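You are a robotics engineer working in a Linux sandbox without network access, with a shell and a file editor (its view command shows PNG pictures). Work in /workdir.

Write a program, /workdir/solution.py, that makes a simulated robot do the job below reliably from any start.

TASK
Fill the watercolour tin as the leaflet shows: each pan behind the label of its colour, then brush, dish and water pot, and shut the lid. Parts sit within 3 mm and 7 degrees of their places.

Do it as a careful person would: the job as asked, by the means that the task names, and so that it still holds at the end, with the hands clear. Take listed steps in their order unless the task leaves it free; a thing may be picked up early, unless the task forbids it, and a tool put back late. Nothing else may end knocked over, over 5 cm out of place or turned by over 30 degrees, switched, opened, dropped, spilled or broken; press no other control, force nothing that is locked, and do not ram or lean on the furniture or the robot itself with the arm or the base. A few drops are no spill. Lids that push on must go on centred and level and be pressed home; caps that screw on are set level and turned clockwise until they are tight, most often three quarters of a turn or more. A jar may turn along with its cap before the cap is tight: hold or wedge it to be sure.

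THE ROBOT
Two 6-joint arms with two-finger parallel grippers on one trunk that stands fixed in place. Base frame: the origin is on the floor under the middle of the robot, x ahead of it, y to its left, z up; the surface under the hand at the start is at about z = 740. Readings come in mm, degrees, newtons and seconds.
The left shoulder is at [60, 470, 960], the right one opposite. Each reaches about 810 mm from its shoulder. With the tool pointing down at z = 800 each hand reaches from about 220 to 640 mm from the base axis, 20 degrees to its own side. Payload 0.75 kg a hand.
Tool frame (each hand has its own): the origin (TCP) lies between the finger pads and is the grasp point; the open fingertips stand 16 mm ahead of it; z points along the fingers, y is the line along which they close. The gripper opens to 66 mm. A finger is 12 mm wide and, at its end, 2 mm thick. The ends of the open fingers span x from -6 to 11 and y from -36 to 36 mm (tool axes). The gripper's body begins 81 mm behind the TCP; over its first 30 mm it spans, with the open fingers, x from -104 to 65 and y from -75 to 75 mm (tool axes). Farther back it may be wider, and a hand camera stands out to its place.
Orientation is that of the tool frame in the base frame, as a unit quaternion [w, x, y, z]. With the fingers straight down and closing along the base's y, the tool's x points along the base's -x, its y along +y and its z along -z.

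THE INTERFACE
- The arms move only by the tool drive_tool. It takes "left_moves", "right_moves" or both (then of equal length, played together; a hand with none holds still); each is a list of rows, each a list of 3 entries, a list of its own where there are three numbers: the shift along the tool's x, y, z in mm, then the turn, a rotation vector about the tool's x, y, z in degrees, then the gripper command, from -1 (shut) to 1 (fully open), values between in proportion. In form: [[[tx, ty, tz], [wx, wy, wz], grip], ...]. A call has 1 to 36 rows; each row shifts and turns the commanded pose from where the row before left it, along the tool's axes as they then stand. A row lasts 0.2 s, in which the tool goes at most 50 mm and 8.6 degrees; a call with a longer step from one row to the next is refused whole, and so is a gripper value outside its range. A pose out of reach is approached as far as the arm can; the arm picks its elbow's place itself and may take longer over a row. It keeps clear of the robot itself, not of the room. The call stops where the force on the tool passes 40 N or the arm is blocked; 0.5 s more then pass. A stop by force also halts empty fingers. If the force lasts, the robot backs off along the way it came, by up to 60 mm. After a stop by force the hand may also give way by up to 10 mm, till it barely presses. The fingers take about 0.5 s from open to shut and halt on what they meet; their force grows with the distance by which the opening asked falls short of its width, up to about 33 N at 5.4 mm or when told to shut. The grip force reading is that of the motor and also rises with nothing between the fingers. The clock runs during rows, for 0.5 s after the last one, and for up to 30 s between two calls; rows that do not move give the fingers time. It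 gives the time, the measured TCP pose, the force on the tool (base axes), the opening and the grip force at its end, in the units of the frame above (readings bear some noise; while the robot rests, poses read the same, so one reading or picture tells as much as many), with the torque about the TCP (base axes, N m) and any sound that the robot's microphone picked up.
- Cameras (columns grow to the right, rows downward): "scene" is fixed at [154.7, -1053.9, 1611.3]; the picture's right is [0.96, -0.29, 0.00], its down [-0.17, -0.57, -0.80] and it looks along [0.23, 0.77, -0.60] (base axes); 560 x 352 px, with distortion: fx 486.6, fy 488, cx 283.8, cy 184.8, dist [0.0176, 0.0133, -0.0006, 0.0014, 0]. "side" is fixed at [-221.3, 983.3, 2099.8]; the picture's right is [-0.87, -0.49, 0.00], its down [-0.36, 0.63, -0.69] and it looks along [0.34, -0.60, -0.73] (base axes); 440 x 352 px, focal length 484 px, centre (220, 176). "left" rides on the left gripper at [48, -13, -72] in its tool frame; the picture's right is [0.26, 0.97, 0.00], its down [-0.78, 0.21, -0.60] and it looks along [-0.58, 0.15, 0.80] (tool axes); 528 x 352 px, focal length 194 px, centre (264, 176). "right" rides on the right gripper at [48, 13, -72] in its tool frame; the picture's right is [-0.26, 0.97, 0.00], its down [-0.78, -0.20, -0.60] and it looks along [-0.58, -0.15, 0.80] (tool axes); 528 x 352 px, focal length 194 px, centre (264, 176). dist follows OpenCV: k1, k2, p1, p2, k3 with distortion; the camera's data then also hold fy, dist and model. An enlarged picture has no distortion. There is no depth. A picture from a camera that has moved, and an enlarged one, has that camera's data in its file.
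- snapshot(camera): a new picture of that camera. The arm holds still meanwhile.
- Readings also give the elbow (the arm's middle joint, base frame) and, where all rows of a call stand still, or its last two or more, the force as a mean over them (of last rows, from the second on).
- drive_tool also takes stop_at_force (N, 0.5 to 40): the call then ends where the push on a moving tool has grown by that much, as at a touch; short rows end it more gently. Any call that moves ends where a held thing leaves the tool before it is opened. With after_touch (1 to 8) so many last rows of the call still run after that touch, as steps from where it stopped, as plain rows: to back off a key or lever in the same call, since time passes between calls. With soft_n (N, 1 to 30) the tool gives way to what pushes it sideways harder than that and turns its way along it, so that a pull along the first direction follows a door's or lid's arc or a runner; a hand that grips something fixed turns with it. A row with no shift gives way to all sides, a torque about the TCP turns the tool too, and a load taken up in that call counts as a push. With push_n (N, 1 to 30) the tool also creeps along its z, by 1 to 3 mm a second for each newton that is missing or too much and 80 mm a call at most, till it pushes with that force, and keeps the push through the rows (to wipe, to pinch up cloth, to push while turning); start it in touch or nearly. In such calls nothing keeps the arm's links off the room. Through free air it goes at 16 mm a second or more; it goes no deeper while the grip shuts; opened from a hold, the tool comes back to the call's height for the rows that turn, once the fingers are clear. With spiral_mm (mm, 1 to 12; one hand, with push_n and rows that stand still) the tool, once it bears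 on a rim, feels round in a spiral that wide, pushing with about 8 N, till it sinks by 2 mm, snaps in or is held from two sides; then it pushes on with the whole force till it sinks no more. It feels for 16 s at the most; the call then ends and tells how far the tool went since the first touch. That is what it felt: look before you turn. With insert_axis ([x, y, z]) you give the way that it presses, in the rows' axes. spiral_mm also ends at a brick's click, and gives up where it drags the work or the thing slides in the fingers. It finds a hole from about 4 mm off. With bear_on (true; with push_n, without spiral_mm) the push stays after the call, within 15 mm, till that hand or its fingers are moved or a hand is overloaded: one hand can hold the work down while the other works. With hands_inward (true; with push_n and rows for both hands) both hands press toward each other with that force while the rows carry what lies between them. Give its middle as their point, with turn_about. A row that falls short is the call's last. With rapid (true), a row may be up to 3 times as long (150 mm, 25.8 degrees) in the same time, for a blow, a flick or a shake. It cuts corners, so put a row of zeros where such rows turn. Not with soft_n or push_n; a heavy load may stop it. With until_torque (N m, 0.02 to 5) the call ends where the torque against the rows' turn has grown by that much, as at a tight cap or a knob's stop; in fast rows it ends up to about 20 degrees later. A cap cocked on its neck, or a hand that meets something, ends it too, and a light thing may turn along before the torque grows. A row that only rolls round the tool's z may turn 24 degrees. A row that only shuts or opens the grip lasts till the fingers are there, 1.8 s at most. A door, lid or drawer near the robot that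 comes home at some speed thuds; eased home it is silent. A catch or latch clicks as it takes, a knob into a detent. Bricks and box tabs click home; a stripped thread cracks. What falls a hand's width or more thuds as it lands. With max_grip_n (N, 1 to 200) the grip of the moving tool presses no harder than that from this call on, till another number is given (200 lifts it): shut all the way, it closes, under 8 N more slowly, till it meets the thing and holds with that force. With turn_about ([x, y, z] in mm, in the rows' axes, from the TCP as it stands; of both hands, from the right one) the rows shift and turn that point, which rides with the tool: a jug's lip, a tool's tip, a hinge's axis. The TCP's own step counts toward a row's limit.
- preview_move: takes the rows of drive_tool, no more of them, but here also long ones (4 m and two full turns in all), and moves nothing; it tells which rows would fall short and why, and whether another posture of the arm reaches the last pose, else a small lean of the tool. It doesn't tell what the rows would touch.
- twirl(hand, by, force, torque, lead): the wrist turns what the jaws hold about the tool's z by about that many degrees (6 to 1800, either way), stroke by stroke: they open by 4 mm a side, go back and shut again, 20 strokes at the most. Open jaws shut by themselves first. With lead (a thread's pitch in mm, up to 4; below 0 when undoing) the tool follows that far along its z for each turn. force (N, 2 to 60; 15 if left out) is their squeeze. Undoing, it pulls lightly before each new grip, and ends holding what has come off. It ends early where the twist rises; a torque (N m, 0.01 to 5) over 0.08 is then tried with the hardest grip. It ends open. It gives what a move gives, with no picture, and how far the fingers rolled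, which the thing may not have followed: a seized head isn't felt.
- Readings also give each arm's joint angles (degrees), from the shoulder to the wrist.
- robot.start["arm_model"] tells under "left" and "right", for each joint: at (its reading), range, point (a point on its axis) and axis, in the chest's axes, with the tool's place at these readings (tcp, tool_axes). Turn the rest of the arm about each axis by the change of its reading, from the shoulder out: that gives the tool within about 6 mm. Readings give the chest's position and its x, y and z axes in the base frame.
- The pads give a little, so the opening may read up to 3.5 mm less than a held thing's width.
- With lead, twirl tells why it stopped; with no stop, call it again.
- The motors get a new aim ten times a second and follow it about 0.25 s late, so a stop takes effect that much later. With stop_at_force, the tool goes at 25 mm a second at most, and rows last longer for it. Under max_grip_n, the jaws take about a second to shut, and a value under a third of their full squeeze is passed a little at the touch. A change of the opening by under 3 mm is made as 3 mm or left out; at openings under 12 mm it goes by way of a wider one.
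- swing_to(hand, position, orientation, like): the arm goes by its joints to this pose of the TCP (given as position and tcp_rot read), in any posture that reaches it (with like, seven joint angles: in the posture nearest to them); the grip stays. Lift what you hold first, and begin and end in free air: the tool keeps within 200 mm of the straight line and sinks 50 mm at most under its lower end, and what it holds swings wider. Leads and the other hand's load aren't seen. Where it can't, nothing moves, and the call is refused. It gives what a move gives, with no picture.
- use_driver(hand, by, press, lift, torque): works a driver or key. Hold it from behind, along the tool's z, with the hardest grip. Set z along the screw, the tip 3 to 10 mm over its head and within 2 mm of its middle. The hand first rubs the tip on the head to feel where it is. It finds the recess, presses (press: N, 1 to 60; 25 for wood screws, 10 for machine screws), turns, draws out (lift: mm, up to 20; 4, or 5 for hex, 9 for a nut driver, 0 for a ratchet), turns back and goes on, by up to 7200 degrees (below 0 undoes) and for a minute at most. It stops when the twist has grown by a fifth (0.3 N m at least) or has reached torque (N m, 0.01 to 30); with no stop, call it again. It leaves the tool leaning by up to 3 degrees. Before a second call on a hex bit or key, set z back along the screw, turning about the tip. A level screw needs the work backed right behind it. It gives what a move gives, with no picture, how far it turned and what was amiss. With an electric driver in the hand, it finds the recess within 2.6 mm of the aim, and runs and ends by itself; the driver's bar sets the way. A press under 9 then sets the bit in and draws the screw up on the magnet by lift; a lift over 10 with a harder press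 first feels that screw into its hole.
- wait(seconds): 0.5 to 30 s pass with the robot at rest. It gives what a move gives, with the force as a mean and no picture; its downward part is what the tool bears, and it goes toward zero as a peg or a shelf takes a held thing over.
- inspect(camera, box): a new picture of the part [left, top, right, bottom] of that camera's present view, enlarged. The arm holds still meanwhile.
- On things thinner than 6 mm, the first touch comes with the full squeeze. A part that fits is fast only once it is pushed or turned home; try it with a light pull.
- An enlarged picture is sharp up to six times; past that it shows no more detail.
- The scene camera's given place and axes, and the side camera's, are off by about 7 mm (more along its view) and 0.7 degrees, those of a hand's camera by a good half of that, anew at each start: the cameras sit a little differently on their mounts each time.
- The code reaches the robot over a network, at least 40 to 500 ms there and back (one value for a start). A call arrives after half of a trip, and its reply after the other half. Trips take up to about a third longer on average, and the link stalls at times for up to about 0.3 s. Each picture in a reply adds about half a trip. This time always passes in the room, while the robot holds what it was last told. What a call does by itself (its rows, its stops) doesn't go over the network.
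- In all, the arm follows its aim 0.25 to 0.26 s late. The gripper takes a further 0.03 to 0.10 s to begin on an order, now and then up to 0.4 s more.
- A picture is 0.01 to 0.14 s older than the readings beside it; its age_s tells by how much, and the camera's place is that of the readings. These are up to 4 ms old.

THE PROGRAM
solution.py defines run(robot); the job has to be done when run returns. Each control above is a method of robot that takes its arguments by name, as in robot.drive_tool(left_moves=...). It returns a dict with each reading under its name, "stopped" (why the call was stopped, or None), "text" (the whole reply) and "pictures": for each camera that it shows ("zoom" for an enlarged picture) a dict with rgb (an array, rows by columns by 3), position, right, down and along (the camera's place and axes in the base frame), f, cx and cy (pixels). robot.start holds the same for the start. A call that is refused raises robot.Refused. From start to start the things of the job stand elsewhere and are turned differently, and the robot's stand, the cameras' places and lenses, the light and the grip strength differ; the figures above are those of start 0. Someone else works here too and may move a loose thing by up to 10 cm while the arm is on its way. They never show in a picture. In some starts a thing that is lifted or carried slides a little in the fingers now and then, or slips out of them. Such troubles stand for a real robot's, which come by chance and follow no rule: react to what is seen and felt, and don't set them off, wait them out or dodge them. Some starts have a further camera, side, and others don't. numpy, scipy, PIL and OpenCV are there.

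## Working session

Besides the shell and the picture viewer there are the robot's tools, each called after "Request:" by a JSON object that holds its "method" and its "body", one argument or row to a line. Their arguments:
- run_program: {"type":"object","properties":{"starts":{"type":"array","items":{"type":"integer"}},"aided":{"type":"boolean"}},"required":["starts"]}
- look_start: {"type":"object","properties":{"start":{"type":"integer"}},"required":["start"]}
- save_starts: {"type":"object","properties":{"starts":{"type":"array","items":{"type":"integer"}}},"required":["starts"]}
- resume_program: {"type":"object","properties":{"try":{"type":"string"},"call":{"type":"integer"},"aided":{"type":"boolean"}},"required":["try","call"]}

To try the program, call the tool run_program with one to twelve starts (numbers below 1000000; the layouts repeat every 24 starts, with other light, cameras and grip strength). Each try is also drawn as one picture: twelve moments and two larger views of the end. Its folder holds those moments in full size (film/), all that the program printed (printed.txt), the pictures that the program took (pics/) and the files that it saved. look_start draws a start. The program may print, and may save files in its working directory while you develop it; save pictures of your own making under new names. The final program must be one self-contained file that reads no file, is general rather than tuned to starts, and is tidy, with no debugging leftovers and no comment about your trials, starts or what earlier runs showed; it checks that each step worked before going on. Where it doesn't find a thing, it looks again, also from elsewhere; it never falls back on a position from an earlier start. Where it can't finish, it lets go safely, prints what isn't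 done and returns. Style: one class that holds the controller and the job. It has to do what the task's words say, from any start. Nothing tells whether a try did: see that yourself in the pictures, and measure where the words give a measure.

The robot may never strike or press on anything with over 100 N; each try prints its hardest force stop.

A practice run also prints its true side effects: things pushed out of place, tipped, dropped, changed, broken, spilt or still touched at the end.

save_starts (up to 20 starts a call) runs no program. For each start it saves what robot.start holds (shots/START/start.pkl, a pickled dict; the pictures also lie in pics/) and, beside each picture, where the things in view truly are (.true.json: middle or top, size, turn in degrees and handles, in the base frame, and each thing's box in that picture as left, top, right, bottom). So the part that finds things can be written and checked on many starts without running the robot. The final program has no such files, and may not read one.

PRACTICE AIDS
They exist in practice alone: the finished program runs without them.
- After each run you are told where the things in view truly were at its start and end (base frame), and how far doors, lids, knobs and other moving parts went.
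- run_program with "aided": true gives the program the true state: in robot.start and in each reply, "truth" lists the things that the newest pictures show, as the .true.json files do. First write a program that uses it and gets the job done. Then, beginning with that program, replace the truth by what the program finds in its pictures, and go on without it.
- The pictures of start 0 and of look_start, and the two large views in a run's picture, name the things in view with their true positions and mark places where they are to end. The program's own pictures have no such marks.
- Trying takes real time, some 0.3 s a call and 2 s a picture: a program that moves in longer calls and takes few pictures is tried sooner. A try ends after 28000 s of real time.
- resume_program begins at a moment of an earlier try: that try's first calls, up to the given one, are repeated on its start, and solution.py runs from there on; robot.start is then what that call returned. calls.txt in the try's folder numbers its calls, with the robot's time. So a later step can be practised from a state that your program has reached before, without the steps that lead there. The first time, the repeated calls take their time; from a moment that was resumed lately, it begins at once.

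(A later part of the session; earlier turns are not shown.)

```bash
cd /workdir; ls -R runs/003_start0 | head -60; cat runs/003_start0/calls.txt; cut -c1-900 runs/003_start0/printed.txt | grep -v '^right_' | head -120
```

```text
runs/003_start0:
calls.txt
film
film.png
pics
printed.txt
solution.py

runs/003_start0/film:
00_0s.png
01_0s.png
02_0s.png
03_7s.png
04_7s.png
05_7s.png
06_7s.png
07_7s.png
08_7s.png
09_11s.png
10_11s.png
11_11s.png

runs/003_start0/pics:
000_left.json
000_left.png
000_right.json
000_right.png
000_scene.json
000_scene.png
000_side.json
000_side.png
001_zoom.json
001_zoom.png
002_zoom.json
002_zoom.png
003_zoom.json
003_zoom.png
004_zoom.json
004_zoom.png
005_zoom.json
005_zoom.png
006_zoom.json
006_zoom.png
007_zoom.json
007_zoom.png
013_left.json
013_left.png
1 0.3 s inspect
2 1.0 s inspect
3 1.8 s inspect
4 2.5 s inspect
5 3.2 s inspect
6 4.0 s inspect
7 4.8 s inspect
8 6.7 s drive_tool
9 8.2 s drive_tool
10 9.8 s drive_tool
11 10.3 s preview_move
12 10.9 s snapshot
2.35 times; it has an f, cx and cy of its own
{'position': array([ 230.9,  -66. , 1112.4]), 'right': array([ 0.256 ,  0.9666, -0.0063]), 'down': array([ 0.7776, -0.2021,  0.5954]), 'along': array([ 0.5742, -0.1573, -0.8034]), 'f': 455.3, 'cx': 261.7, 'cy': -56.3, 'age_s': 0.126} (352, 528, 3)
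clock: 6.7
left_position: [370.0, 193.8, 1028.1]
left_tcp_rot: [-0.011, 0.0, 1.0, 0.009]
left_contact_force: [-3.7, 4.1, -4.0]
left_ft_torque: [-0.11, -0.16, 0.01]
left_opening: 65.9
left_grasp_force: 0.0
left_joint angles: [41.7, 12.0, 0.0, 80.6, 0.1, 89.0, 41.6]
left_elbow: [150.1, 389.9, 1241.1]
left joints allow a turn about the tool's z of: [210.0, -130.0]
chest position: [-0.2, -0.0, 960.1]
chest axes: [[1.0, 0.0, 0.0], [0.0, 1.0, 0.0], [0.0, 0.0, 1.0]]
[] ['stopped', 'text', 'clock', 'left_position', 'left_tcp_rot', 'left_contact_force', 'left_ft_torque', 'left_opening', 'left_grasp_force', 'left_joint angles', 'left_elbow', 'right_position', 'right_tcp_rot', 'right_contact_force', 'right_ft_torque', 'right_opening', 'right_grasp_force', 'right_joint angles', 'right_elbow', "left joints allow a turn about the tool's z of", 'chest position', 'chest axes', 'truth', 'pictures']
clock: 8.2
left_position: [369.9, 193.8, 1028.8]
left_tcp_rot: [-0.011, 0.0, 1.0, 0.008]
left_contact_force: [-3.7, 2.7, -4.8]
left_mean force: [-3.34, 3.13, -4.58]
left_ft_torque: [-0.16, -0.14, -0.04]
left_opening: 65.9
left_grasp_force: 0.1
left_joint angles: [41.7, 12.0, 0.0, 80.4, 0.1, 89.1, 41.6]
left_elbow: [150.1, 389.9, 1241.1]
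left joints allow a turn about the tool's z of: [210.0, -130.0]
chest position: [-0.2, -0.0, 960.1]
chest axes: [[1.0, 0.0, 0.0], [0.0, 1.0, 0.0], [0.0, 0.0, 1.0]]
clock: 9.8
left_position: [371.9, 192.2, 1009.5]
left_tcp_rot: [-0.003, 0.0, 1.0, 0.001]
left_contact_force: [2.1, -2.3, 3.5]
left_ft_torque: [0.15, 0.13, -0.01]
left_opening: 65.9
left_grasp_force: 0.0
left_joint angles: [41.6, 12.0, 0.0, 84.1, 0.1, 84.2, 41.6]
left_elbow: [150.1, 389.9, 1241.1]
left joints allow a turn about the tool's z of: [210.0, -130.0]
chest position: [-0.2, -0.0, 960.1]
chest axes: [[1.0, 0.0, 0.0], [0.0, 1.0, 0.0], [0.0, 0.0, 1.0]]
{'stopped': None, 'text': 'left hand would fall short: row 2 (row 2: joint 2 at its end (1 is at the shoulder); short by 295.0 mm and 0.0 degrees; no clear posture reaches the last pose from here)', 'left hand would fall short': 'row 2 (row 2: joint 2 at its end (1 is at the shoulder); short by 295.0 mm and 0.0 degrees; no clear posture reaches the last pose from here)', 'truth': [{'name': 'watercolour tin', 'centre': [475.0, 2.0, 747.0], 'size': [262.0, 158.0, 14.0], 'yaw': -72.0, 'tilt': 0, 'foot_top_z': [740.0, 754.0]}, {'name': 'teal refill pan', 'centre': [318.0, 314.0, 756.0], 'size': [47.0, 28.0, 14.0], 'yaw': -94.0, 'tilt': 0, 'foot_top_z': [749.0, 763.0]}, {'name': 'red refill pan', 'centre': [312.0, 230.0, 756.0], 'size': [47.0, 28.0, 14.0], 'yaw': -94.0, 'tilt': 0, 'foot_top_z': [749.0, 763.0]}, {'name': 'white refill pan', 'centre': [380.0, 310.0, 756.0], 'size': [47.0, 28.0,
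taken
```

```bash
cd /workdir; cat > mont.py <<'E'
import sys,cv2,numpy as np
def mont(files,out,cols=2,scale=1.0,rot=()):
    ims=[]
    for i,f in enumerate(files):
        im=cv2.imread(f) if isinstance(f,str) else f
        if i in rot: im=im[::-1,::-1].copy()
        if scale!=1: im=cv2.resize(im,None,fx=scale,fy=scale,interpolation=cv2.INTER_CUBIC if scale>1 else cv2.INTER_AREA)
        if isinstance(f,str): cv2.putText(im,f.split('/')[-1][:-4],(3,12),0,0.4,(0,255,255),1)
        ims.append(im)
    h=max(i.shape[0] for i in ims); w=max(i.shape[1] for i in ims)
    rows=(len(ims)+cols-1)//cols
    M=np.zeros((rows*h,cols*w,3),np.uint8)
    for k,im in enumerate(ims): M[k//cols*h:k//cols*h+im.shape[0],k%cols*w:k%cols*w+im.shape[1]]=im
    cv2.imwrite(out,M)
if __name__=='__main__':
    mont(sys.argv[4:],sys.argv[1],int(sys.argv[2]),float(sys.argv[3]))
E
python3 -c "
from mont import *
mont([f'runs/003_start0/pics/00{i}_zoom.png' for i in range(1,8)],'pics/m.png',3,1.0,rot=(0,1,2,3))"
```

```text
(no output)
```

View /workdir/pics/m.png

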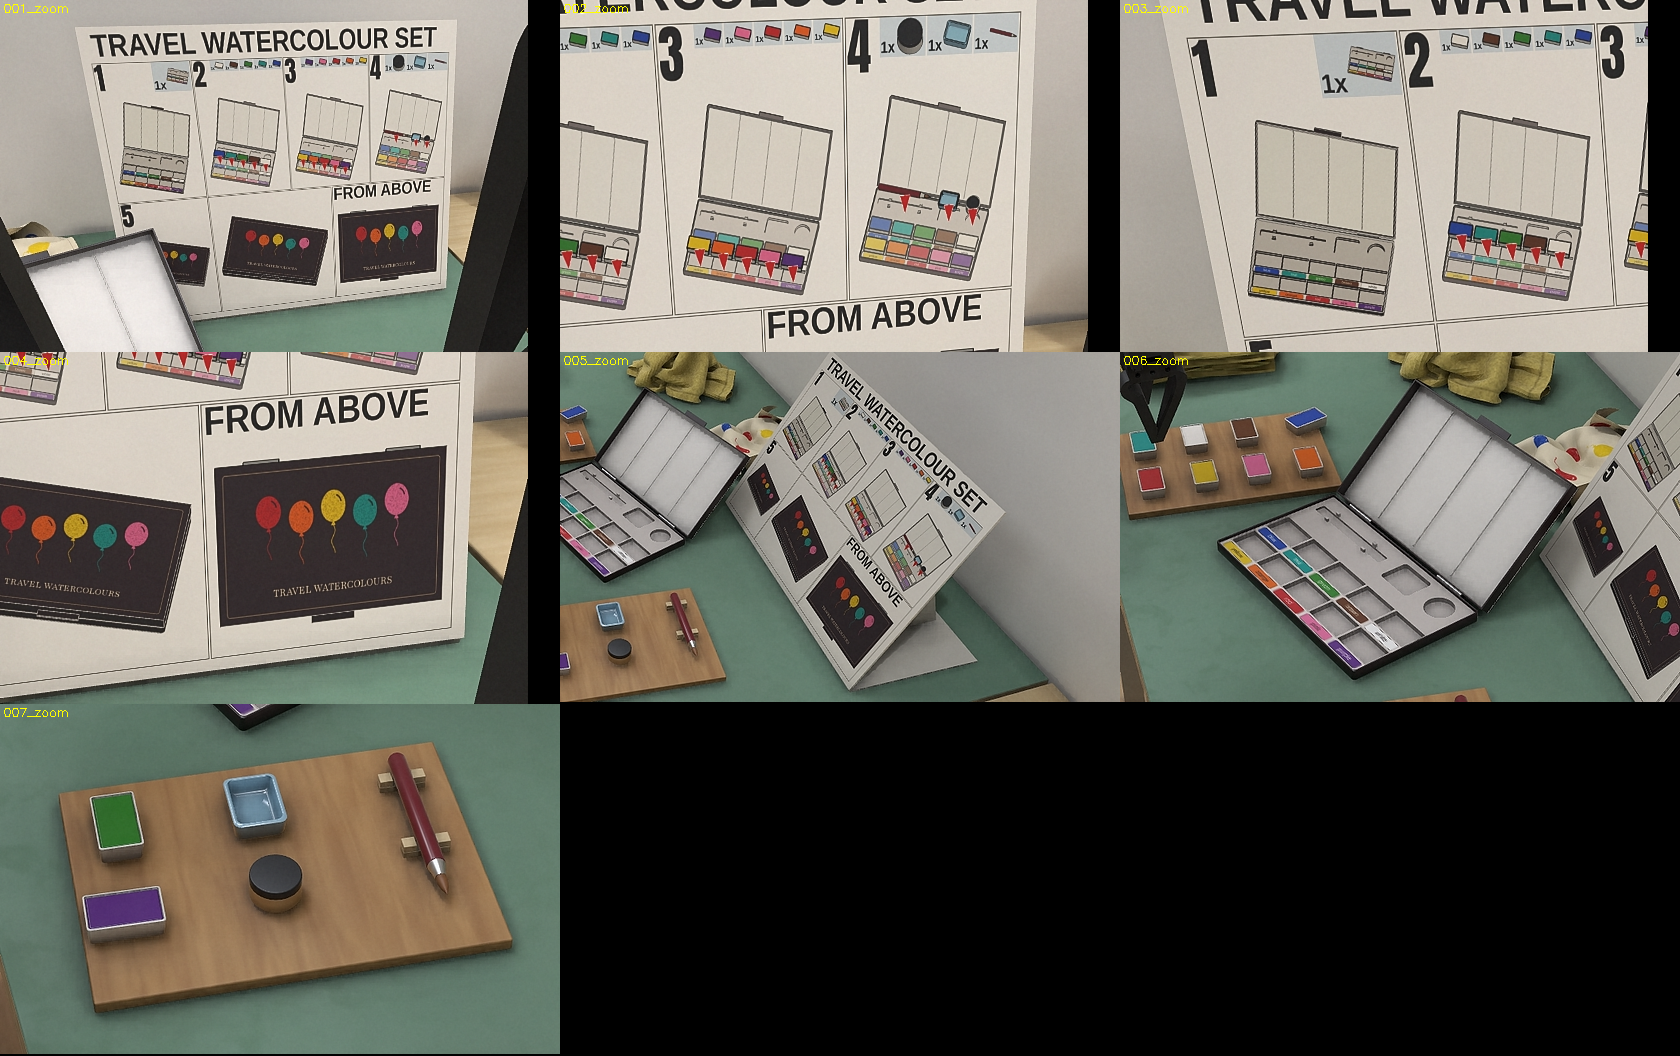

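```bash
cd /workdir; python3 -c "
from mont import *
mont([f'shots/{i}/pics/000_right.png' for i in range(0,12)],'pics/m.png',3,1.0)
mont([f'shots/{i}/pics/000_scene.png' for i in range(8,20)],'pics/m2.png',3,1.0)"
```

```text
(no output)
```

View /workdir/pics/m.png

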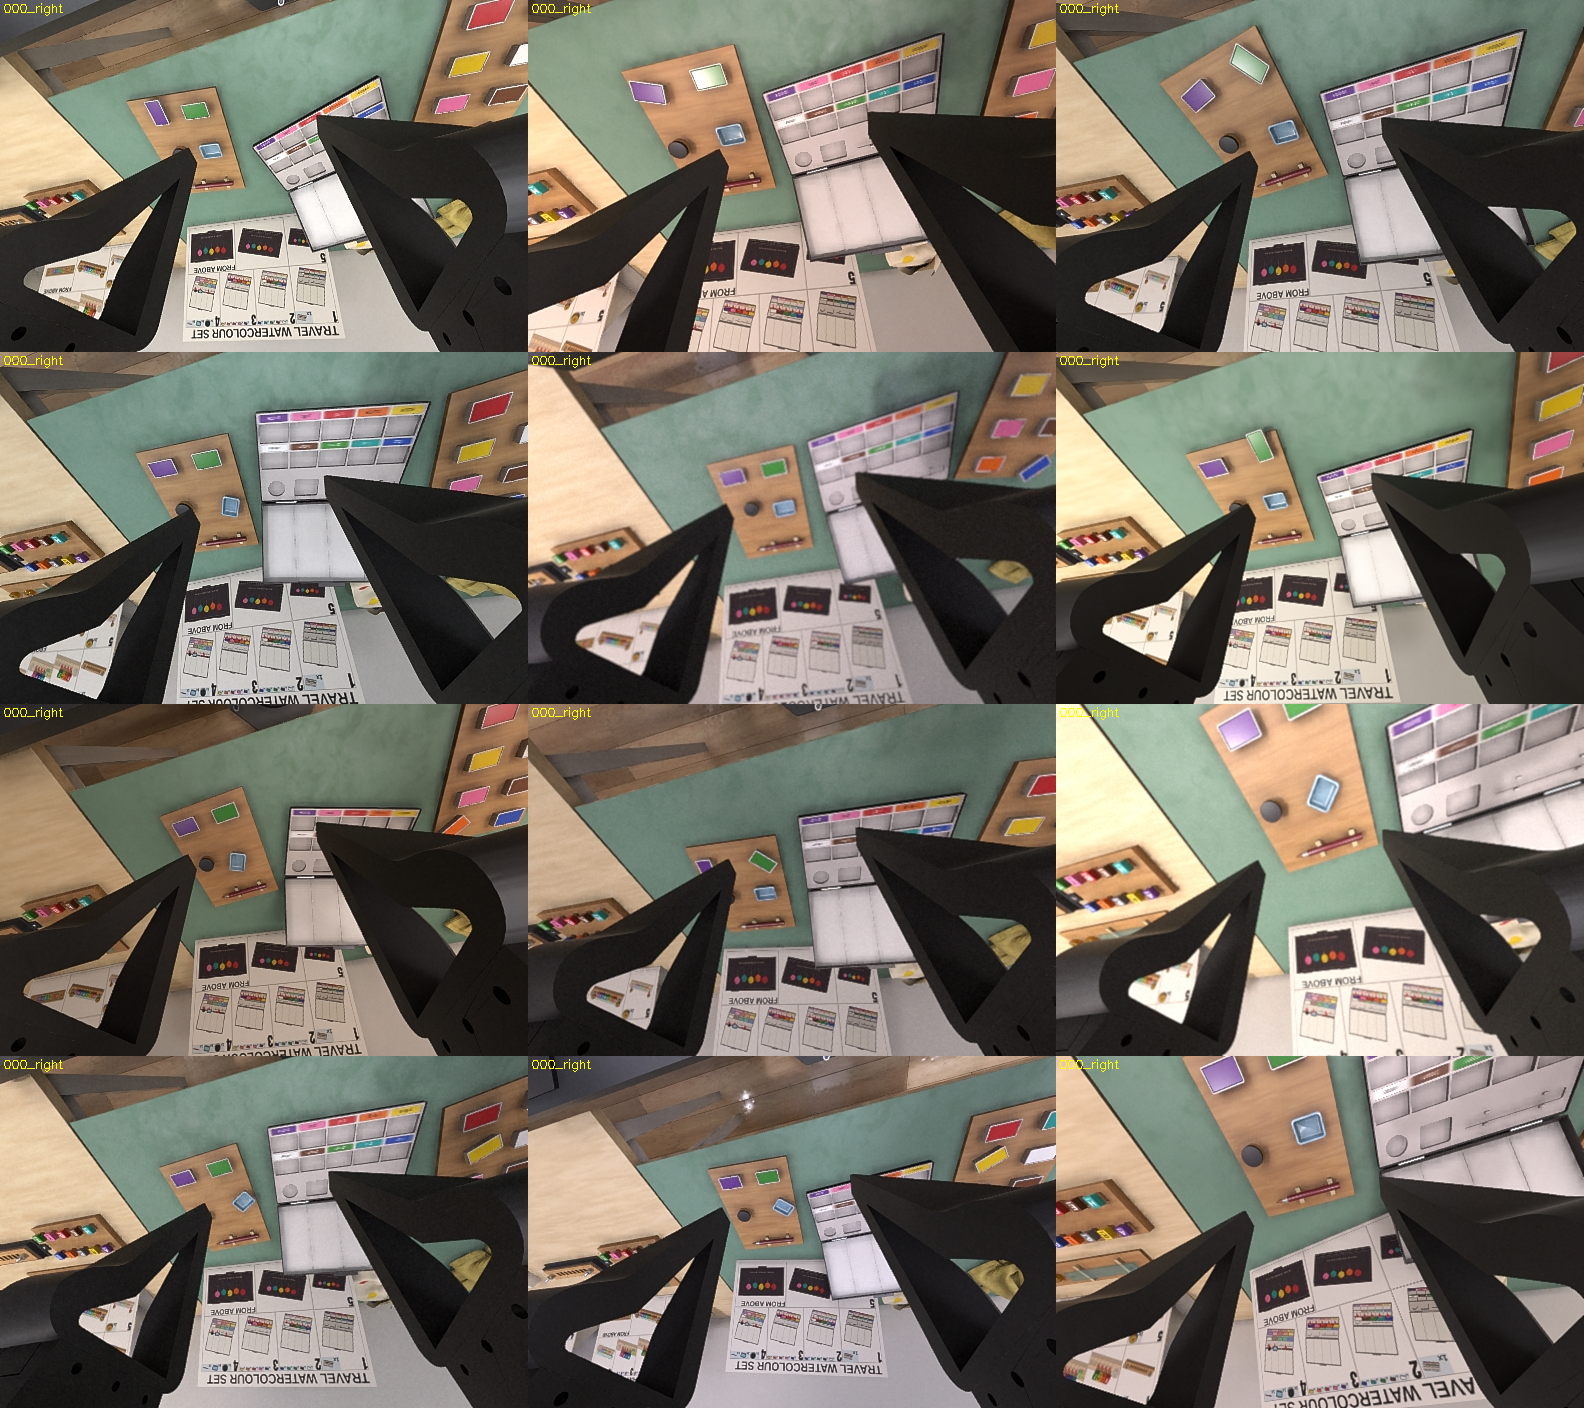

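View /workdir/pics/m2.png

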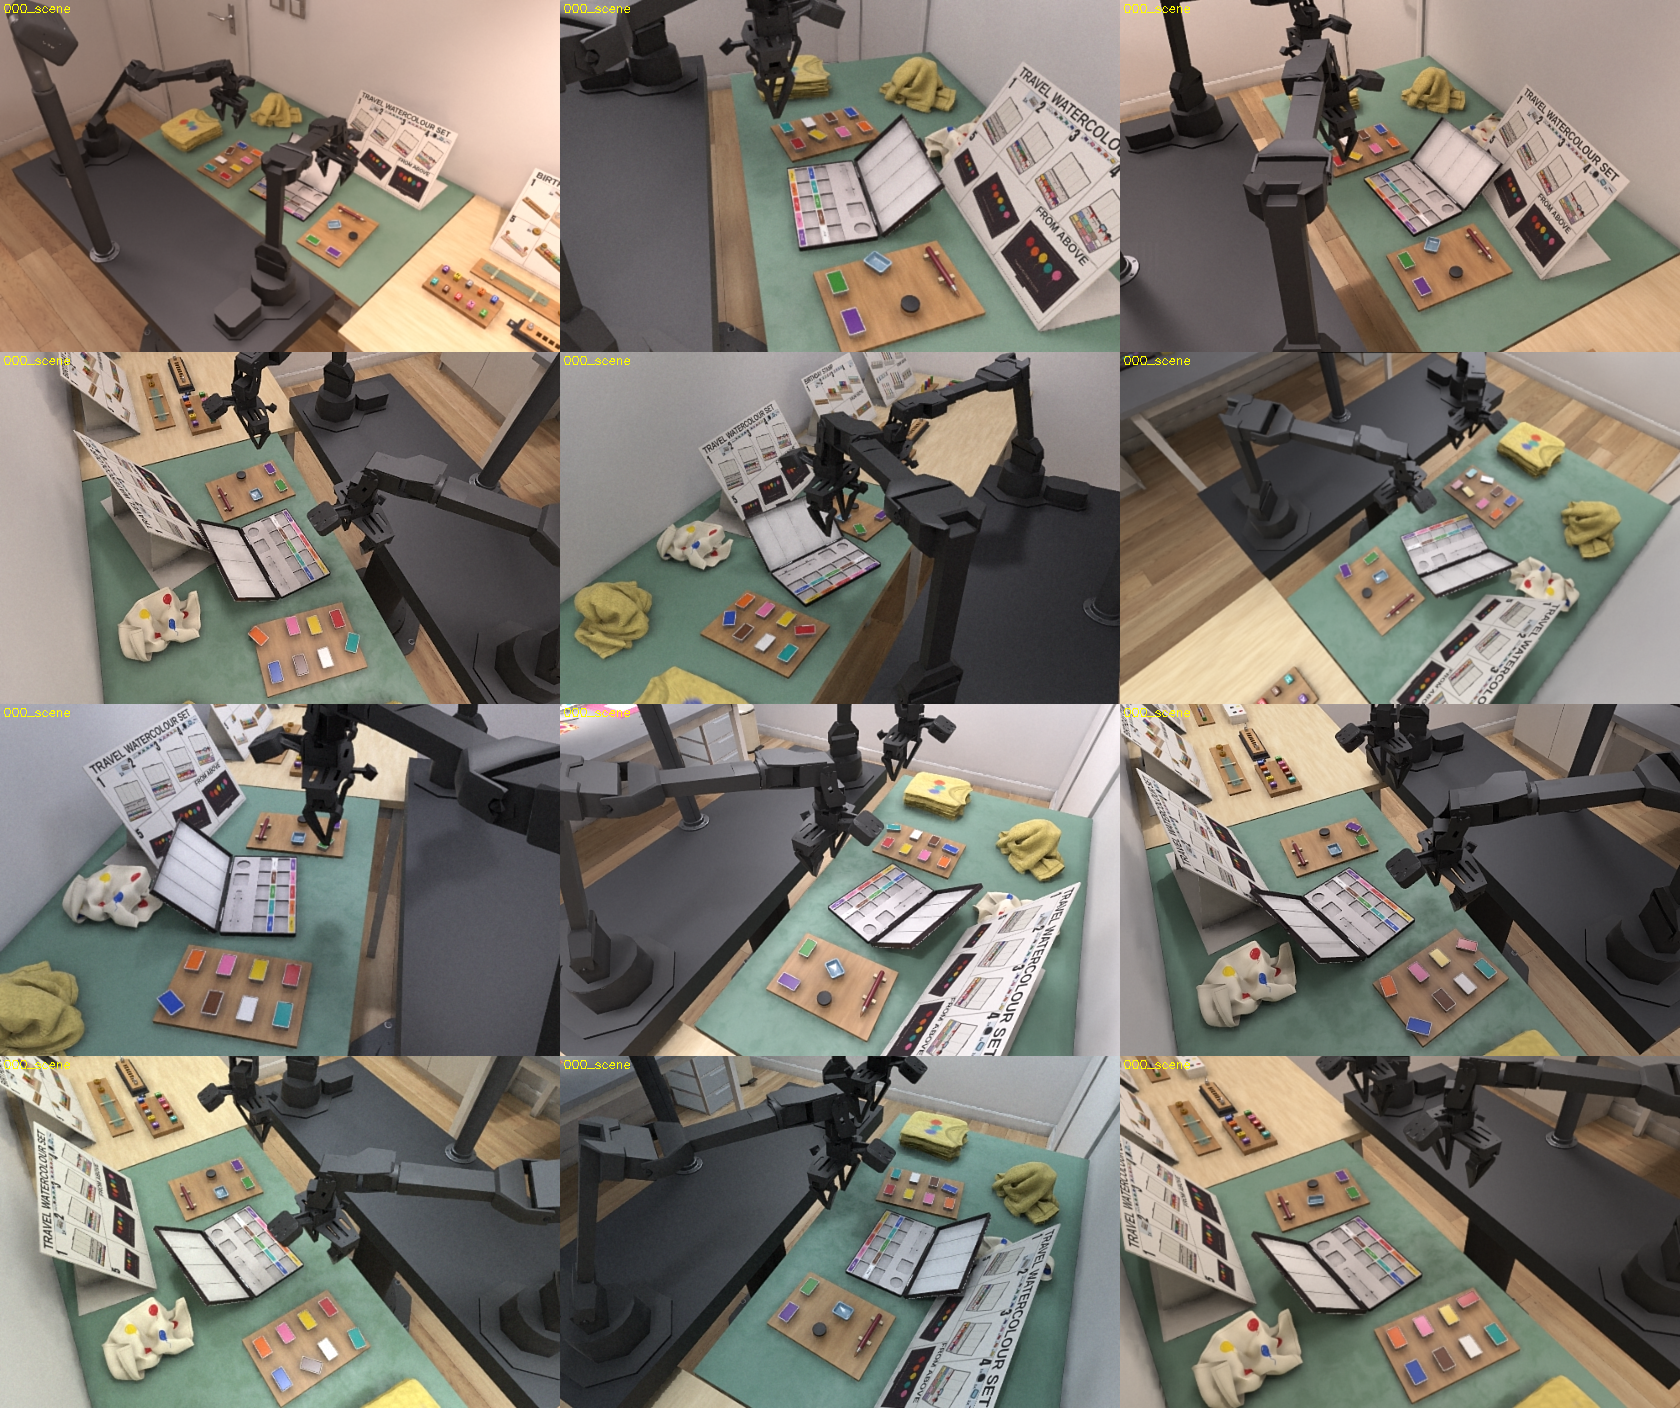

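```bash
cd /workdir; cat > cams.py <<'E'
import pickle,numpy as np,json,glob
from scipy.spatial.transform import Rotation as Rot
np.set_printoptions(precision=2,suppress=True,linewidth=200)
for s in range(20):
    st=pickle.load(open(f'shots/{s}/start.pkl','rb'))
    o=[]
    for h in ['left','right']:
        q=st[h+'_tcp_rot']; R=Rot.from_quat(q[1:]+q[:1]).as_matrix(); p=np.array(st[h+'_position']); c=st['pictures'][h]
        o.append(f"{h} f{c['f']} {R.T@(c['position']-p)} al{R.T@c['along']} {c.get('dist','')} {c['rgb'].shape[:2]}")
    c=st['pictures']['scene']
    print(s,*o,'scene',c['position'],c['f'],c['rgb'].shape[:2])
E
python3 cams.py
```

```text
0 left f194.0 [ 48.53 -12.82 -72.72] al[-0.58  0.15  0.8 ]  (352, 528) right f194.0 [ 49.14  11.96 -72.48] al[-0.58 -0.15  0.8 ]  (352, 528) scene [  154.7 -1053.9  1611.3] 486.6 (352, 560)
1 left f194.0 [ 47.74 -12.92 -72.82] al[-0.58  0.15  0.8 ]  (352, 528) right f194.0 [ 47.01  12.47 -72.55] al[-0.58 -0.16  0.8 ]  (352, 528) scene [-217.8 -858.7 1708. ] 486.6 (352, 560)
2 left f194.0 [ 48.03 -12.61 -72.57] al[-0.58  0.15  0.8 ]  (352, 528) right f194.0 [ 48.53  13.83 -72.49] al[-0.58 -0.15  0.8 ]  (352, 528) scene [ 118.1  604.4 1607.8] 393.9 (352, 560)
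3 left f194.0 [ 48.86 -13.07 -72.75] al[-0.58  0.15  0.8 ]  (352, 528) right f194.0 [ 47.51  12.11 -72.62] al[-0.58 -0.15  0.8 ]  (352, 528) scene [ 319.  -806.1 1402.2] 457.4 (352, 560)
4 left f194.0 [ 48.31 -12.42 -72.87] al[-0.58  0.15  0.8 ]  (352, 528) right f194.0 [ 48.41  13.76 -72.49] al[-0.58 -0.15  0.8 ]  (352, 528) scene [-107.4 -854.1 1853.4] 486.6 (352, 560)
5 left f194.0 [ 48.16 -12.96 -72.6 ] al[-0.58  0.15  0.8 ]  (352, 528) right f194.0 [ 47.15  12.37 -72.35] al[-0.58 -0.15  0.8 ]  (352, 528) scene [ 822.7 -406.4 1660.7] 313.3 (352, 560)
6 left f194.0 [ 48.78 -13.26 -72.39] al[-0.58  0.15  0.8 ]  (352, 528) right f194.0 [ 47.87  11.82 -72.31] al[-0.58 -0.15  0.8 ]  (352, 528) scene [ 198.2 -745.2 1455.6] 486.6 (352, 560)
7 left f194.0 [ 48.31 -13.27 -72.75] al[-0.58  0.15  0.8 ]  (352, 528) right f194.0 [ 47.88  11.77 -72.44] al[-0.58 -0.15  0.8 ]  (352, 528) scene [ 358.   688.  1462.2] 405.8 (352, 560)
8 left f194.0 [ 47.96 -13.07 -72.81] al[-0.58  0.15  0.8 ]  (352, 528) right f194.0 [ 47.15  12.75 -72.35] al[-0.58 -0.15  0.8 ]  (352, 528) scene [ -514.8 -1080.4  1979. ] 486.6 (352, 560)
9 left f194.0 [ 47.48 -13.02 -72.73] al[-0.58  0.15  0.8 ]  (352, 528) right f194.0 [ 47.41  13.32 -72.23] al[-0.58 -0.15  0.8 ]  (352, 528) scene [ 264.3 -802.2 1390.5] 459.1 (352, 560)
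10 left f194.0 [ 48.61 -13.17 -72.74] al[-0.58  0.15  0.8 ]  (352, 528) right f194.0 [ 48.15  11.62 -72.11] al[-0.58 -0.15  0.8 ]  (352, 528) scene [   1.  -868.2 1660.1] 486.6 (352, 560)
11 left f194.0 [ 48.56 -12.57 -72.94] al[-0.58  0.15  0.8 ]  (352, 528) right f194.0 [ 49.15  13.02 -72.42] al[-0.58 -0.15  0.8 ]  (352, 528) scene [ 619.9  476.5 1647.2] 364.5 (352, 560)
12 left f194.0 [ 47.94 -12.52 -72.72] al[-0.58  0.15  0.8 ]  (352, 528) right f194.0 [ 48.84  13.42 -72.42] al[-0.58 -0.15  0.8 ]  (352, 528) scene [ -30.   970.5 1595.6] 486.6 (352, 560)
13 left f194.0 [ 48.78 -12.97 -72.75] al[-0.58  0.15  0.8 ]  (352, 528) right f194.0 [ 48.76  11.92 -72.51] al[-0.58 -0.15  0.8 ]  (352, 528) scene [ 739.3 -546.4 1676.9] 306.9 (352, 560)
14 left f194.0 [ 47.98 -12.47 -72.55] al[-0.58  0.15  0.8 ]  (352, 528) right f194.0 [ 48.71  13.42 -72.32] al[-0.58 -0.15  0.8 ]  (352, 528) scene [ 252.4  715.2 1409.6] 431.6 (352, 560)
15 left f194.0 [ 48.84 -12.76 -72.89] al[-0.58  0.15  0.8 ]  (352, 528) right f194.0 [ 48.86  12.23 -72.46] al[-0.58 -0.15  0.8 ]  (352, 528) scene [ 625.4 -567.4 1461.4] 350.7 (352, 560)
16 left f194.0 [ 47.93 -13.16 -72.9 ] al[-0.58  0.15  0.8 ]  (352, 528) right f194.0 [ 47.13  12.51 -72.43] al[-0.58 -0.15  0.8 ]  (352, 528) scene [ 706.9  639.8 1537.9] 396.3 (352, 560)
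17 left f194.0 [ 47.96 -12.87 -72.85] al[-0.58  0.15  0.8 ]  (352, 528) right f194.0 [ 47.21  12.81 -72.52] al[-0.58 -0.15  0.8 ]  (352, 528) scene [ 678.3  485.3 1615.7] 378.0 (352, 560)
18 left f194.0 [ 47.74 -12.92 -72.72] al[-0.58  0.15  0.8 ]  (352, 528) right f194.0 [ 47.78  13.07 -72.45] al[-0.58 -0.15  0.8 ]  (352, 528) scene [ 610.5 -546.8 1494.8] 353.2 (352, 560)
19 left f194.0 [ 48.48 -13.22 -72.32] al[-0.58  0.15  0.8 ]  (352, 528) right f194.0 [ 48.54  11.82 -72.51] al[-0.58 -0.15  0.8 ]  (352, 528) scene [ 770.5  598.7 1516.3] 422.4 (352, 560)
```

```bash
cd /workdir; cat > lib.py <<'E'
import numpy as np, pickle
from scipy.spatial.transform import Rotation as Rot
np.set_printoptions(precision=2,suppress=True,linewidth=200)
def rv(v): return Rot.from_rotvec(np.radians(v)).as_matrix()
def vr(R): return np.degrees(Rot.from_matrix(R).as_rotvec())
def T_(R,p):
    T=np.eye(4); T[:3,:3]=R; T[:3,3]=p; return T
def pose(r,h):
    q=r[h+'_tcp_rot']; return T_(Rot.from_quat(list(q[1:])+[q[0]]).as_matrix(),r[h+'_position'])
DOWN=np.diag([-1.,1,-1])
def down(yaw,tilt=0): return rv([0,0,yaw])@DOWN@rv([0,tilt,0])
J=[0,1,3,4,5,6]
class Kin:
    def __init__(s,start,h):
        m=start['arm_model'][h]; c=np.array(start['chest position'])
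        s.q0=np.array(m['at'])[J]; s.P=np.array(m['point'])[J]+c; s.A=np.array(m['axis'])[J]; s.A/=np.linalg.norm(s.A,axis=1)[:,None]
        s.T0=T_(Rot.from_matrix(np.array(m['tool_axes']).T).as_matrix(),np.array(m['tcp'])+c); s.rng=np.array(m['range'])[J]
    def fk(s,q,jac=False):
        T=np.eye(4); ax=[];pt=[]
        for a,p,d in zip(s.A,s.P,q-s.q0):
            ax.append(T[:3,:3]@a); pt.append(T[:3,:3]@p+T[:3,3])
            R=rv(a*d); T=T@T_(R,p-R@p)
        T=T@s.T0
        if not jac: return T
        ax=np.array(ax); pt=np.array(pt)
        return T,np.vstack([np.cross(ax,T[:3,3]-pt).T*np.pi/180,ax.T])
    def ik(s,T,q):
        q=q.copy()
        for i in range(50):
            F,Jm=s.fk(q,True); e=np.r_[T[:3,3]-F[:3,3],vr(T[:3,:3]@F[:3,:3].T)]
            if np.abs(e).max()<1e-3: break
            d=np.linalg.solve(Jm.T@Jm+1e-3*np.eye(6),Jm.T@e); q+=d*min(1,20/np.abs(d).max())
        return q,np.abs(e).max()
class Rig:
    def __init__(s,robot):
        s.robot=robot; s.r=robot.start; s.cmd={h:pose(s.r,h) for h in('left','right')}; s.g={'left':1,'right':1}; s.log=[]
        s.kin={h:Kin(s.r,h) for h in s.cmd}
    def q(s,h): return np.array(s.r[h+'_joint angles'])[J]
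    def go(s,h,T,grip=None,step=40,hold=0,**kw):
        if grip is not None: s.g[h]=grip
        A=s.cmd[h]; w=vr(A[:3,:3].T@T[:3,:3]); d=T[:3,3]-A[:3,3]
        n=int(max(1,np.ceil(np.linalg.norm(d)/step),np.ceil(np.linalg.norm(w)/8)))
        rows=[[list(map(float,(A[:3,:3]@rv(w*i/n)).T@d/n)),list(map(float,w/n)),s.g[h]] for i in range(n)]+[[[0,0,0],[0,0,0],s.g[h]]]*hold
        for k in range(0,len(rows),36):
            s.r=s.robot.drive_tool(**{h+'_moves':rows[k:k+36]},**kw)
        s.cmd[h]=T.copy()
        s.log.append(dict(kind='go',h=h,cmd=T.copy(),r={k:v for k,v in s.r.items() if k!='pictures'}))
        if s.r['stopped']: print('STOP',s.r['stopped'])
        return s.r
    def pic(s,cam,box=None):
        r=s.robot.snapshot(camera=cam) if box is None else s.robot.inspect(camera=cam,box=[int(b) for b in box])
        p=r['pictures'][cam if box is None else 'zoom']
        s.log.append(dict(kind='pic',cam=cam,pic=p,box=box,r={k:v for k,v in s.r.items() if k!='pictures'},cmd=s.cmd.get(cam))); return p
    def save(s,name='log.pkl'): pickle.dump(dict(start=s.robot.start,log=s.log),open(name,'wb'))
E
cat > solution.py <<'E'
import sys,os
print(os.getcwd(),os.path.exists('/workdir/lib.py'))
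E
cat lib.py >> solution.py; cat >> solution.py <<'E'
def run(robot):
    R=Rig(robot)
    tr={t['name']:t for t in robot.start['truth']}
    tin=tr['watercolour tin']; Tt=T_(rv([0,0,tin['yaw']]),tin['centre'])
    R.go('right',T_(down(0),[300,-300,1000]))
    def view(h,p,yaw,tilt,boxes):
        T=T_(down(tin['yaw']+yaw,tilt),(Tt@np.r_[p,1])[:3]); q,e=R.kin[h].ik(T,R.q(h))
        print('want',q,e)
        R.go(h,T,hold=1); print('got ',R.q(h), pose(R.r,h)[:3,3]-T[:3,3], vr(pose(R.r,h)[:3,:3]@T[:3,:3].T))
        R.pic(h)
        for b in boxes: R.pic(h,b)
    view('left',[-40,-40,170],90,0,[[130,0,400,180]])
    view('left',[-60,10,120],0,0,[[130,0,400,180]])
    view('left',[-70,30,60],0,-10,[[130,0,400,180]])
    view('left',[-50,-40,45],0,0,[[130,0,400,180]])
    R.go('left',T_(down(0),[330,300,1000]))
    view('right',[70,-20,170],90,0,[[130,0,400,180]])
    view('right',[80,10,120],180,0,[[130,0,400,180]])
    view('right',[90,30,60],180,-10,[[130,0,400,180]])
    view('right',[50,-40,45],180,0,[[130,0,400,180]])
    R.go('right',T_(down(90),[400,-250,900]))
    R.pic('right')
    R.save()
E
```

```text
(no output)
```

Request:
{"method": "run_program", "body": {
  "starts": [1],
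  "aided": true
}}

```text
start 1: the program ran to its end; ended at 26 s after 28 calls; force stops 0; side effects: none; picture: runs/004_start1/film.png
truly, at the start (base frame, mm): watercolour tin middle [413.0, -17.0, 747.0], turned -86.0 degrees; teal refill pan middle [290.0, 318.0, 756.0], turned -88.0 degrees; red refill pan middle [282.0, 216.0, 756.0], turned -62.0 degrees; white refill pan middle [352.0, 320.0, 756.0], turned -88.0 degrees; yellow refill pan middle [355.0, 236.0, 756.0], turned -88.0 degrees; brown refill pan middle [414.0, 322.0, 756.0], turned -88.0 degrees; pink refill pan middle [417.0, 238.0, 756.0], turned -88.0 degrees; blue refill pan middle [476.0, 324.0, 756.0], turned -88.0 degrees; orange refill pan middle [479.0, 240.0, 756.0], turned -88.0 degrees; green refill pan middle [305.0, -217.0, 756.0], turned -92.0 degrees; purple refill pan middle [304.0, -314.0, 756.0], turned 69.0 degrees; travel brush middle [490.0, -260.0, 760.0], turned -1.0 degrees; small blue dish middle [393.0, -220.0, 756.0], turned -92.0 degrees; little water pot middle [397.0, -318.0, 758.0], turned 117.0 degrees; brush board middle [397.0, -262.0, 749.0], turned -92.0 degrees; watercolour tin lid middle [559.0, -6.0, 802.0], turned to 135.0 degrees (shut 0.0, open 135.0)
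truly, at the end (base frame, mm): watercolour tin middle [465.0, 30.0, 747.0], turned -91.0 degrees; teal refill pan middle [290.0, 318.0, 756.0], turned -88.0 degrees; red refill pan middle [282.0, 216.0, 756.0], turned -62.0 degrees; white refill pan middle [352.0, 320.0, 756.0], turned -88.0 degrees; yellow refill pan middle [355.0, 236.0, 756.0], turned -88.0 degrees; brown refill pan middle [414.0, 322.0, 756.0], turned -88.0 degrees; pink refill pan middle [417.0, 238.0, 756.0], turned -88.0 degrees; blue refill pan middle [476.0, 324.0, 756.0], turned -88.0 degrees; orange refill pan middle [479.0, 240.0, 756.0], turned -88.0 degrees; green refill pan middle [305.0, -217.0, 756.0], turned -92.0 degrees; purple refill pan middle [304.0, -314.0, 756.0], turned 69.0 degrees; travel brush middle [490.0, -260.0, 760.0], turned -1.0 degrees; small blue dish middle [393.0, -220.0, 756.0], turned -92.0 degrees; little water pot middle [397.0, -318.0, 758.0], turned 117.0 degrees; brush board middle [397.0, -262.0, 749.0], turned -92.0 degrees; pan board middle [385.0, 279.0, 744.0], turned -88.0 degrees
truly, parts that move: watercolour tin lid turns from 0 (shut) to 135 (open) degrees: 135 at the start, 134.3 to 135 on the way, 135 at the end
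/workdir/runs/004_start1 True
want [55.4  42.81 51.55  0.04 85.66 59.35] 0.00025335345773601006
got  [55.5 42.1 52.2 -0.1 85.6 59.4] [-0.81  1.19  3.3 ] [ 0.01 -0.23  0.01]
want [ 49.93  47.66  52.18  -0.03  80.2  -36.11] 0.00019525926982772416
got  [ 50.1  47.3  52.   -0.1  80.6 -35.5] [-1.29 -1.05  4.2 ] [-0.08 -0.08  0.46]
want [ 45.38  46.71  66.57   7.51  59.35 -44.09] 0.0007208511004819229
got  [ 45.4  47.3  66.1   7.2  59.5 -44. ] [ 0.66 -0.02 -3.2 ] [ 0.42  0.03 -0.1 ]
want [ 54.87  48.51  65.56  -0.03  65.98 -31.16] 0.0002710942039853759
got  [ 54.7  47.9  66.   -0.2  65.6 -31.2] [1.89 0.51 3.7 ] [-0.23 -0.41  0.13]
want [48.47 33.66 67.84  0.04 78.53 44.42] 3.218658932596629e-05
got  [48.1 33.1 68.   0.3 78.8 44.2] [ 1.07 -2.58  4.6 ] [ 0.34  0.13 -0.22]
want [ 45.41  39.74  66.87  -0.03  73.42 -48.63] 6.166858724681927e-05
got  [ 45.5  39.3  67.    0.1  74.  -48.4] [-2.36 -0.39  3.4 ] [-0.09  0.24 -0.19]
want [ 40.18  42.35  74.98   9.57  57.13 -58.68] 0.0002935536128916283
got  [ 40.3  41.8  74.3   9.4  57.6 -58.3] [1.89 3.09 8.5 ] [ 0.49 -0.58  0.01]
want [ 51.66  43.13  76.08  -0.03  60.83 -42.37] 0.00026958799440990333
got  [ 51.4  42.5  75.8   0.3  60.3 -42.6] [4.21 3.57 7.  ] [ 1.4  -0.68 -0.19]
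```

View /workdir/runs/004_start1/film.png

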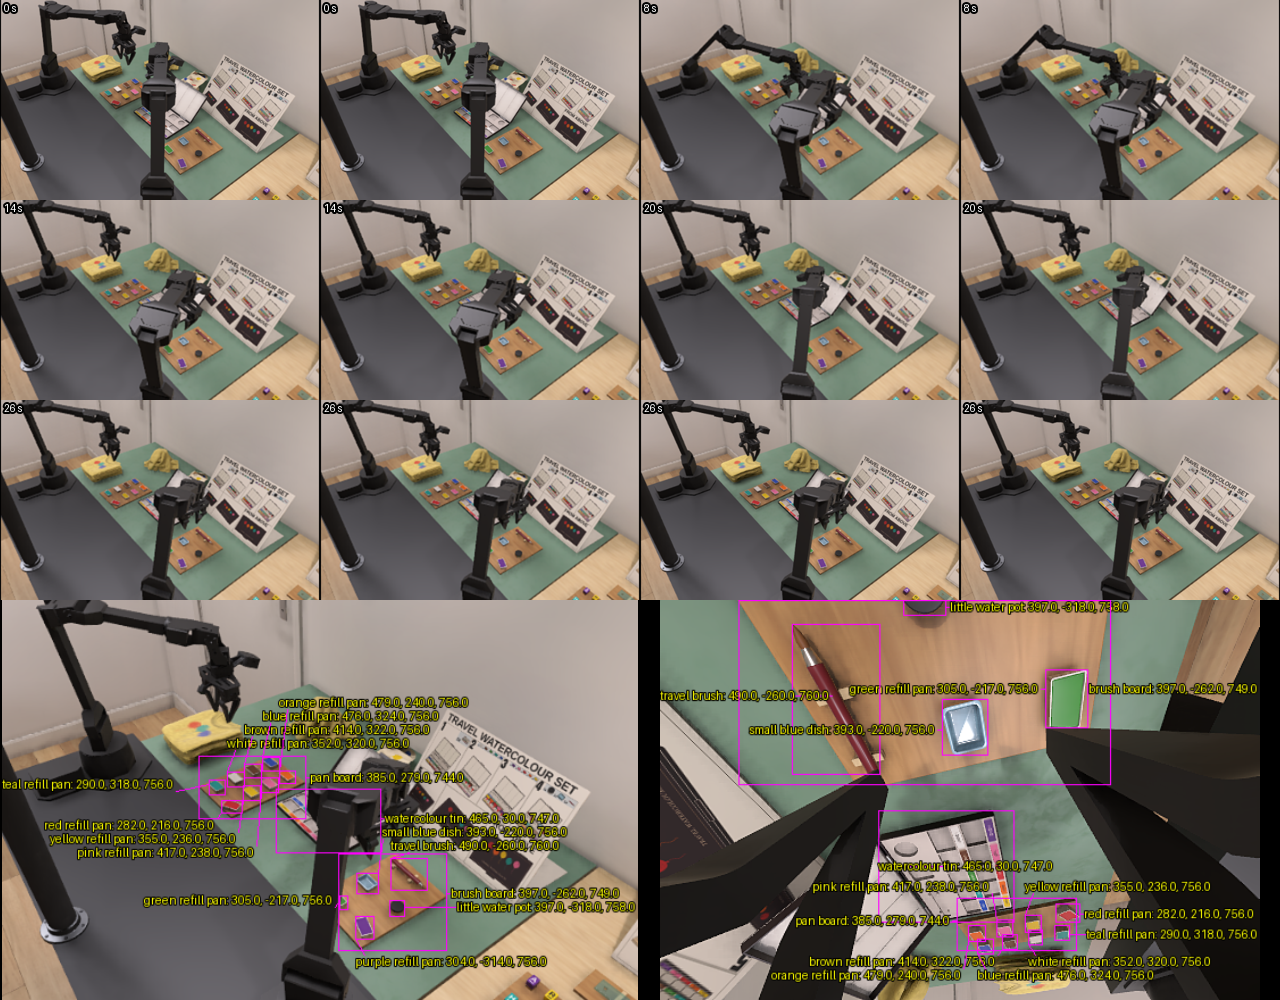

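```bash
cd /workdir; python3 -c "
from mont import *
import glob
f=sorted(glob.glob('runs/004_start1/pics/*.png'))[4:]
mont(f[:12],'pics/m.png',3,1.0)
import pickle
L=pickle.load(open('runs/004_start1/log.pkl','rb'))
for e in L['log']:
    if e['kind']=='go': print(e['r']['clock'],[ (t['centre'],t['yaw']) for t in e['r']['truth'] if t['name']=='watercolour tin'])
"
```

```text
1.8 [([413.0, -17.0, 747.0], -86.0)]
3.8 [([413.0, -17.0, 747.0], -86.0)]
7.5 [([413.0, -17.0, 747.0], -86.0)]
9.3 [([452.0, 18.0, 747.0], -91.0)]
10.9 [([465.0, 30.0, 747.0], -91.0)]
14.2 [([465.0, 30.0, 747.0], -91.0)]
16.5 [([465.0, 30.0, 747.0], -91.0)]
20.2 [([465.0, 30.0, 747.0], -91.0)]
21.9 [([465.0, 30.0, 747.0], -91.0)]
23.8 [([465.0, 30.0, 747.0], -91.0)]
26.1 [([465.0, 30.0, 747.0], -91.0)]
```

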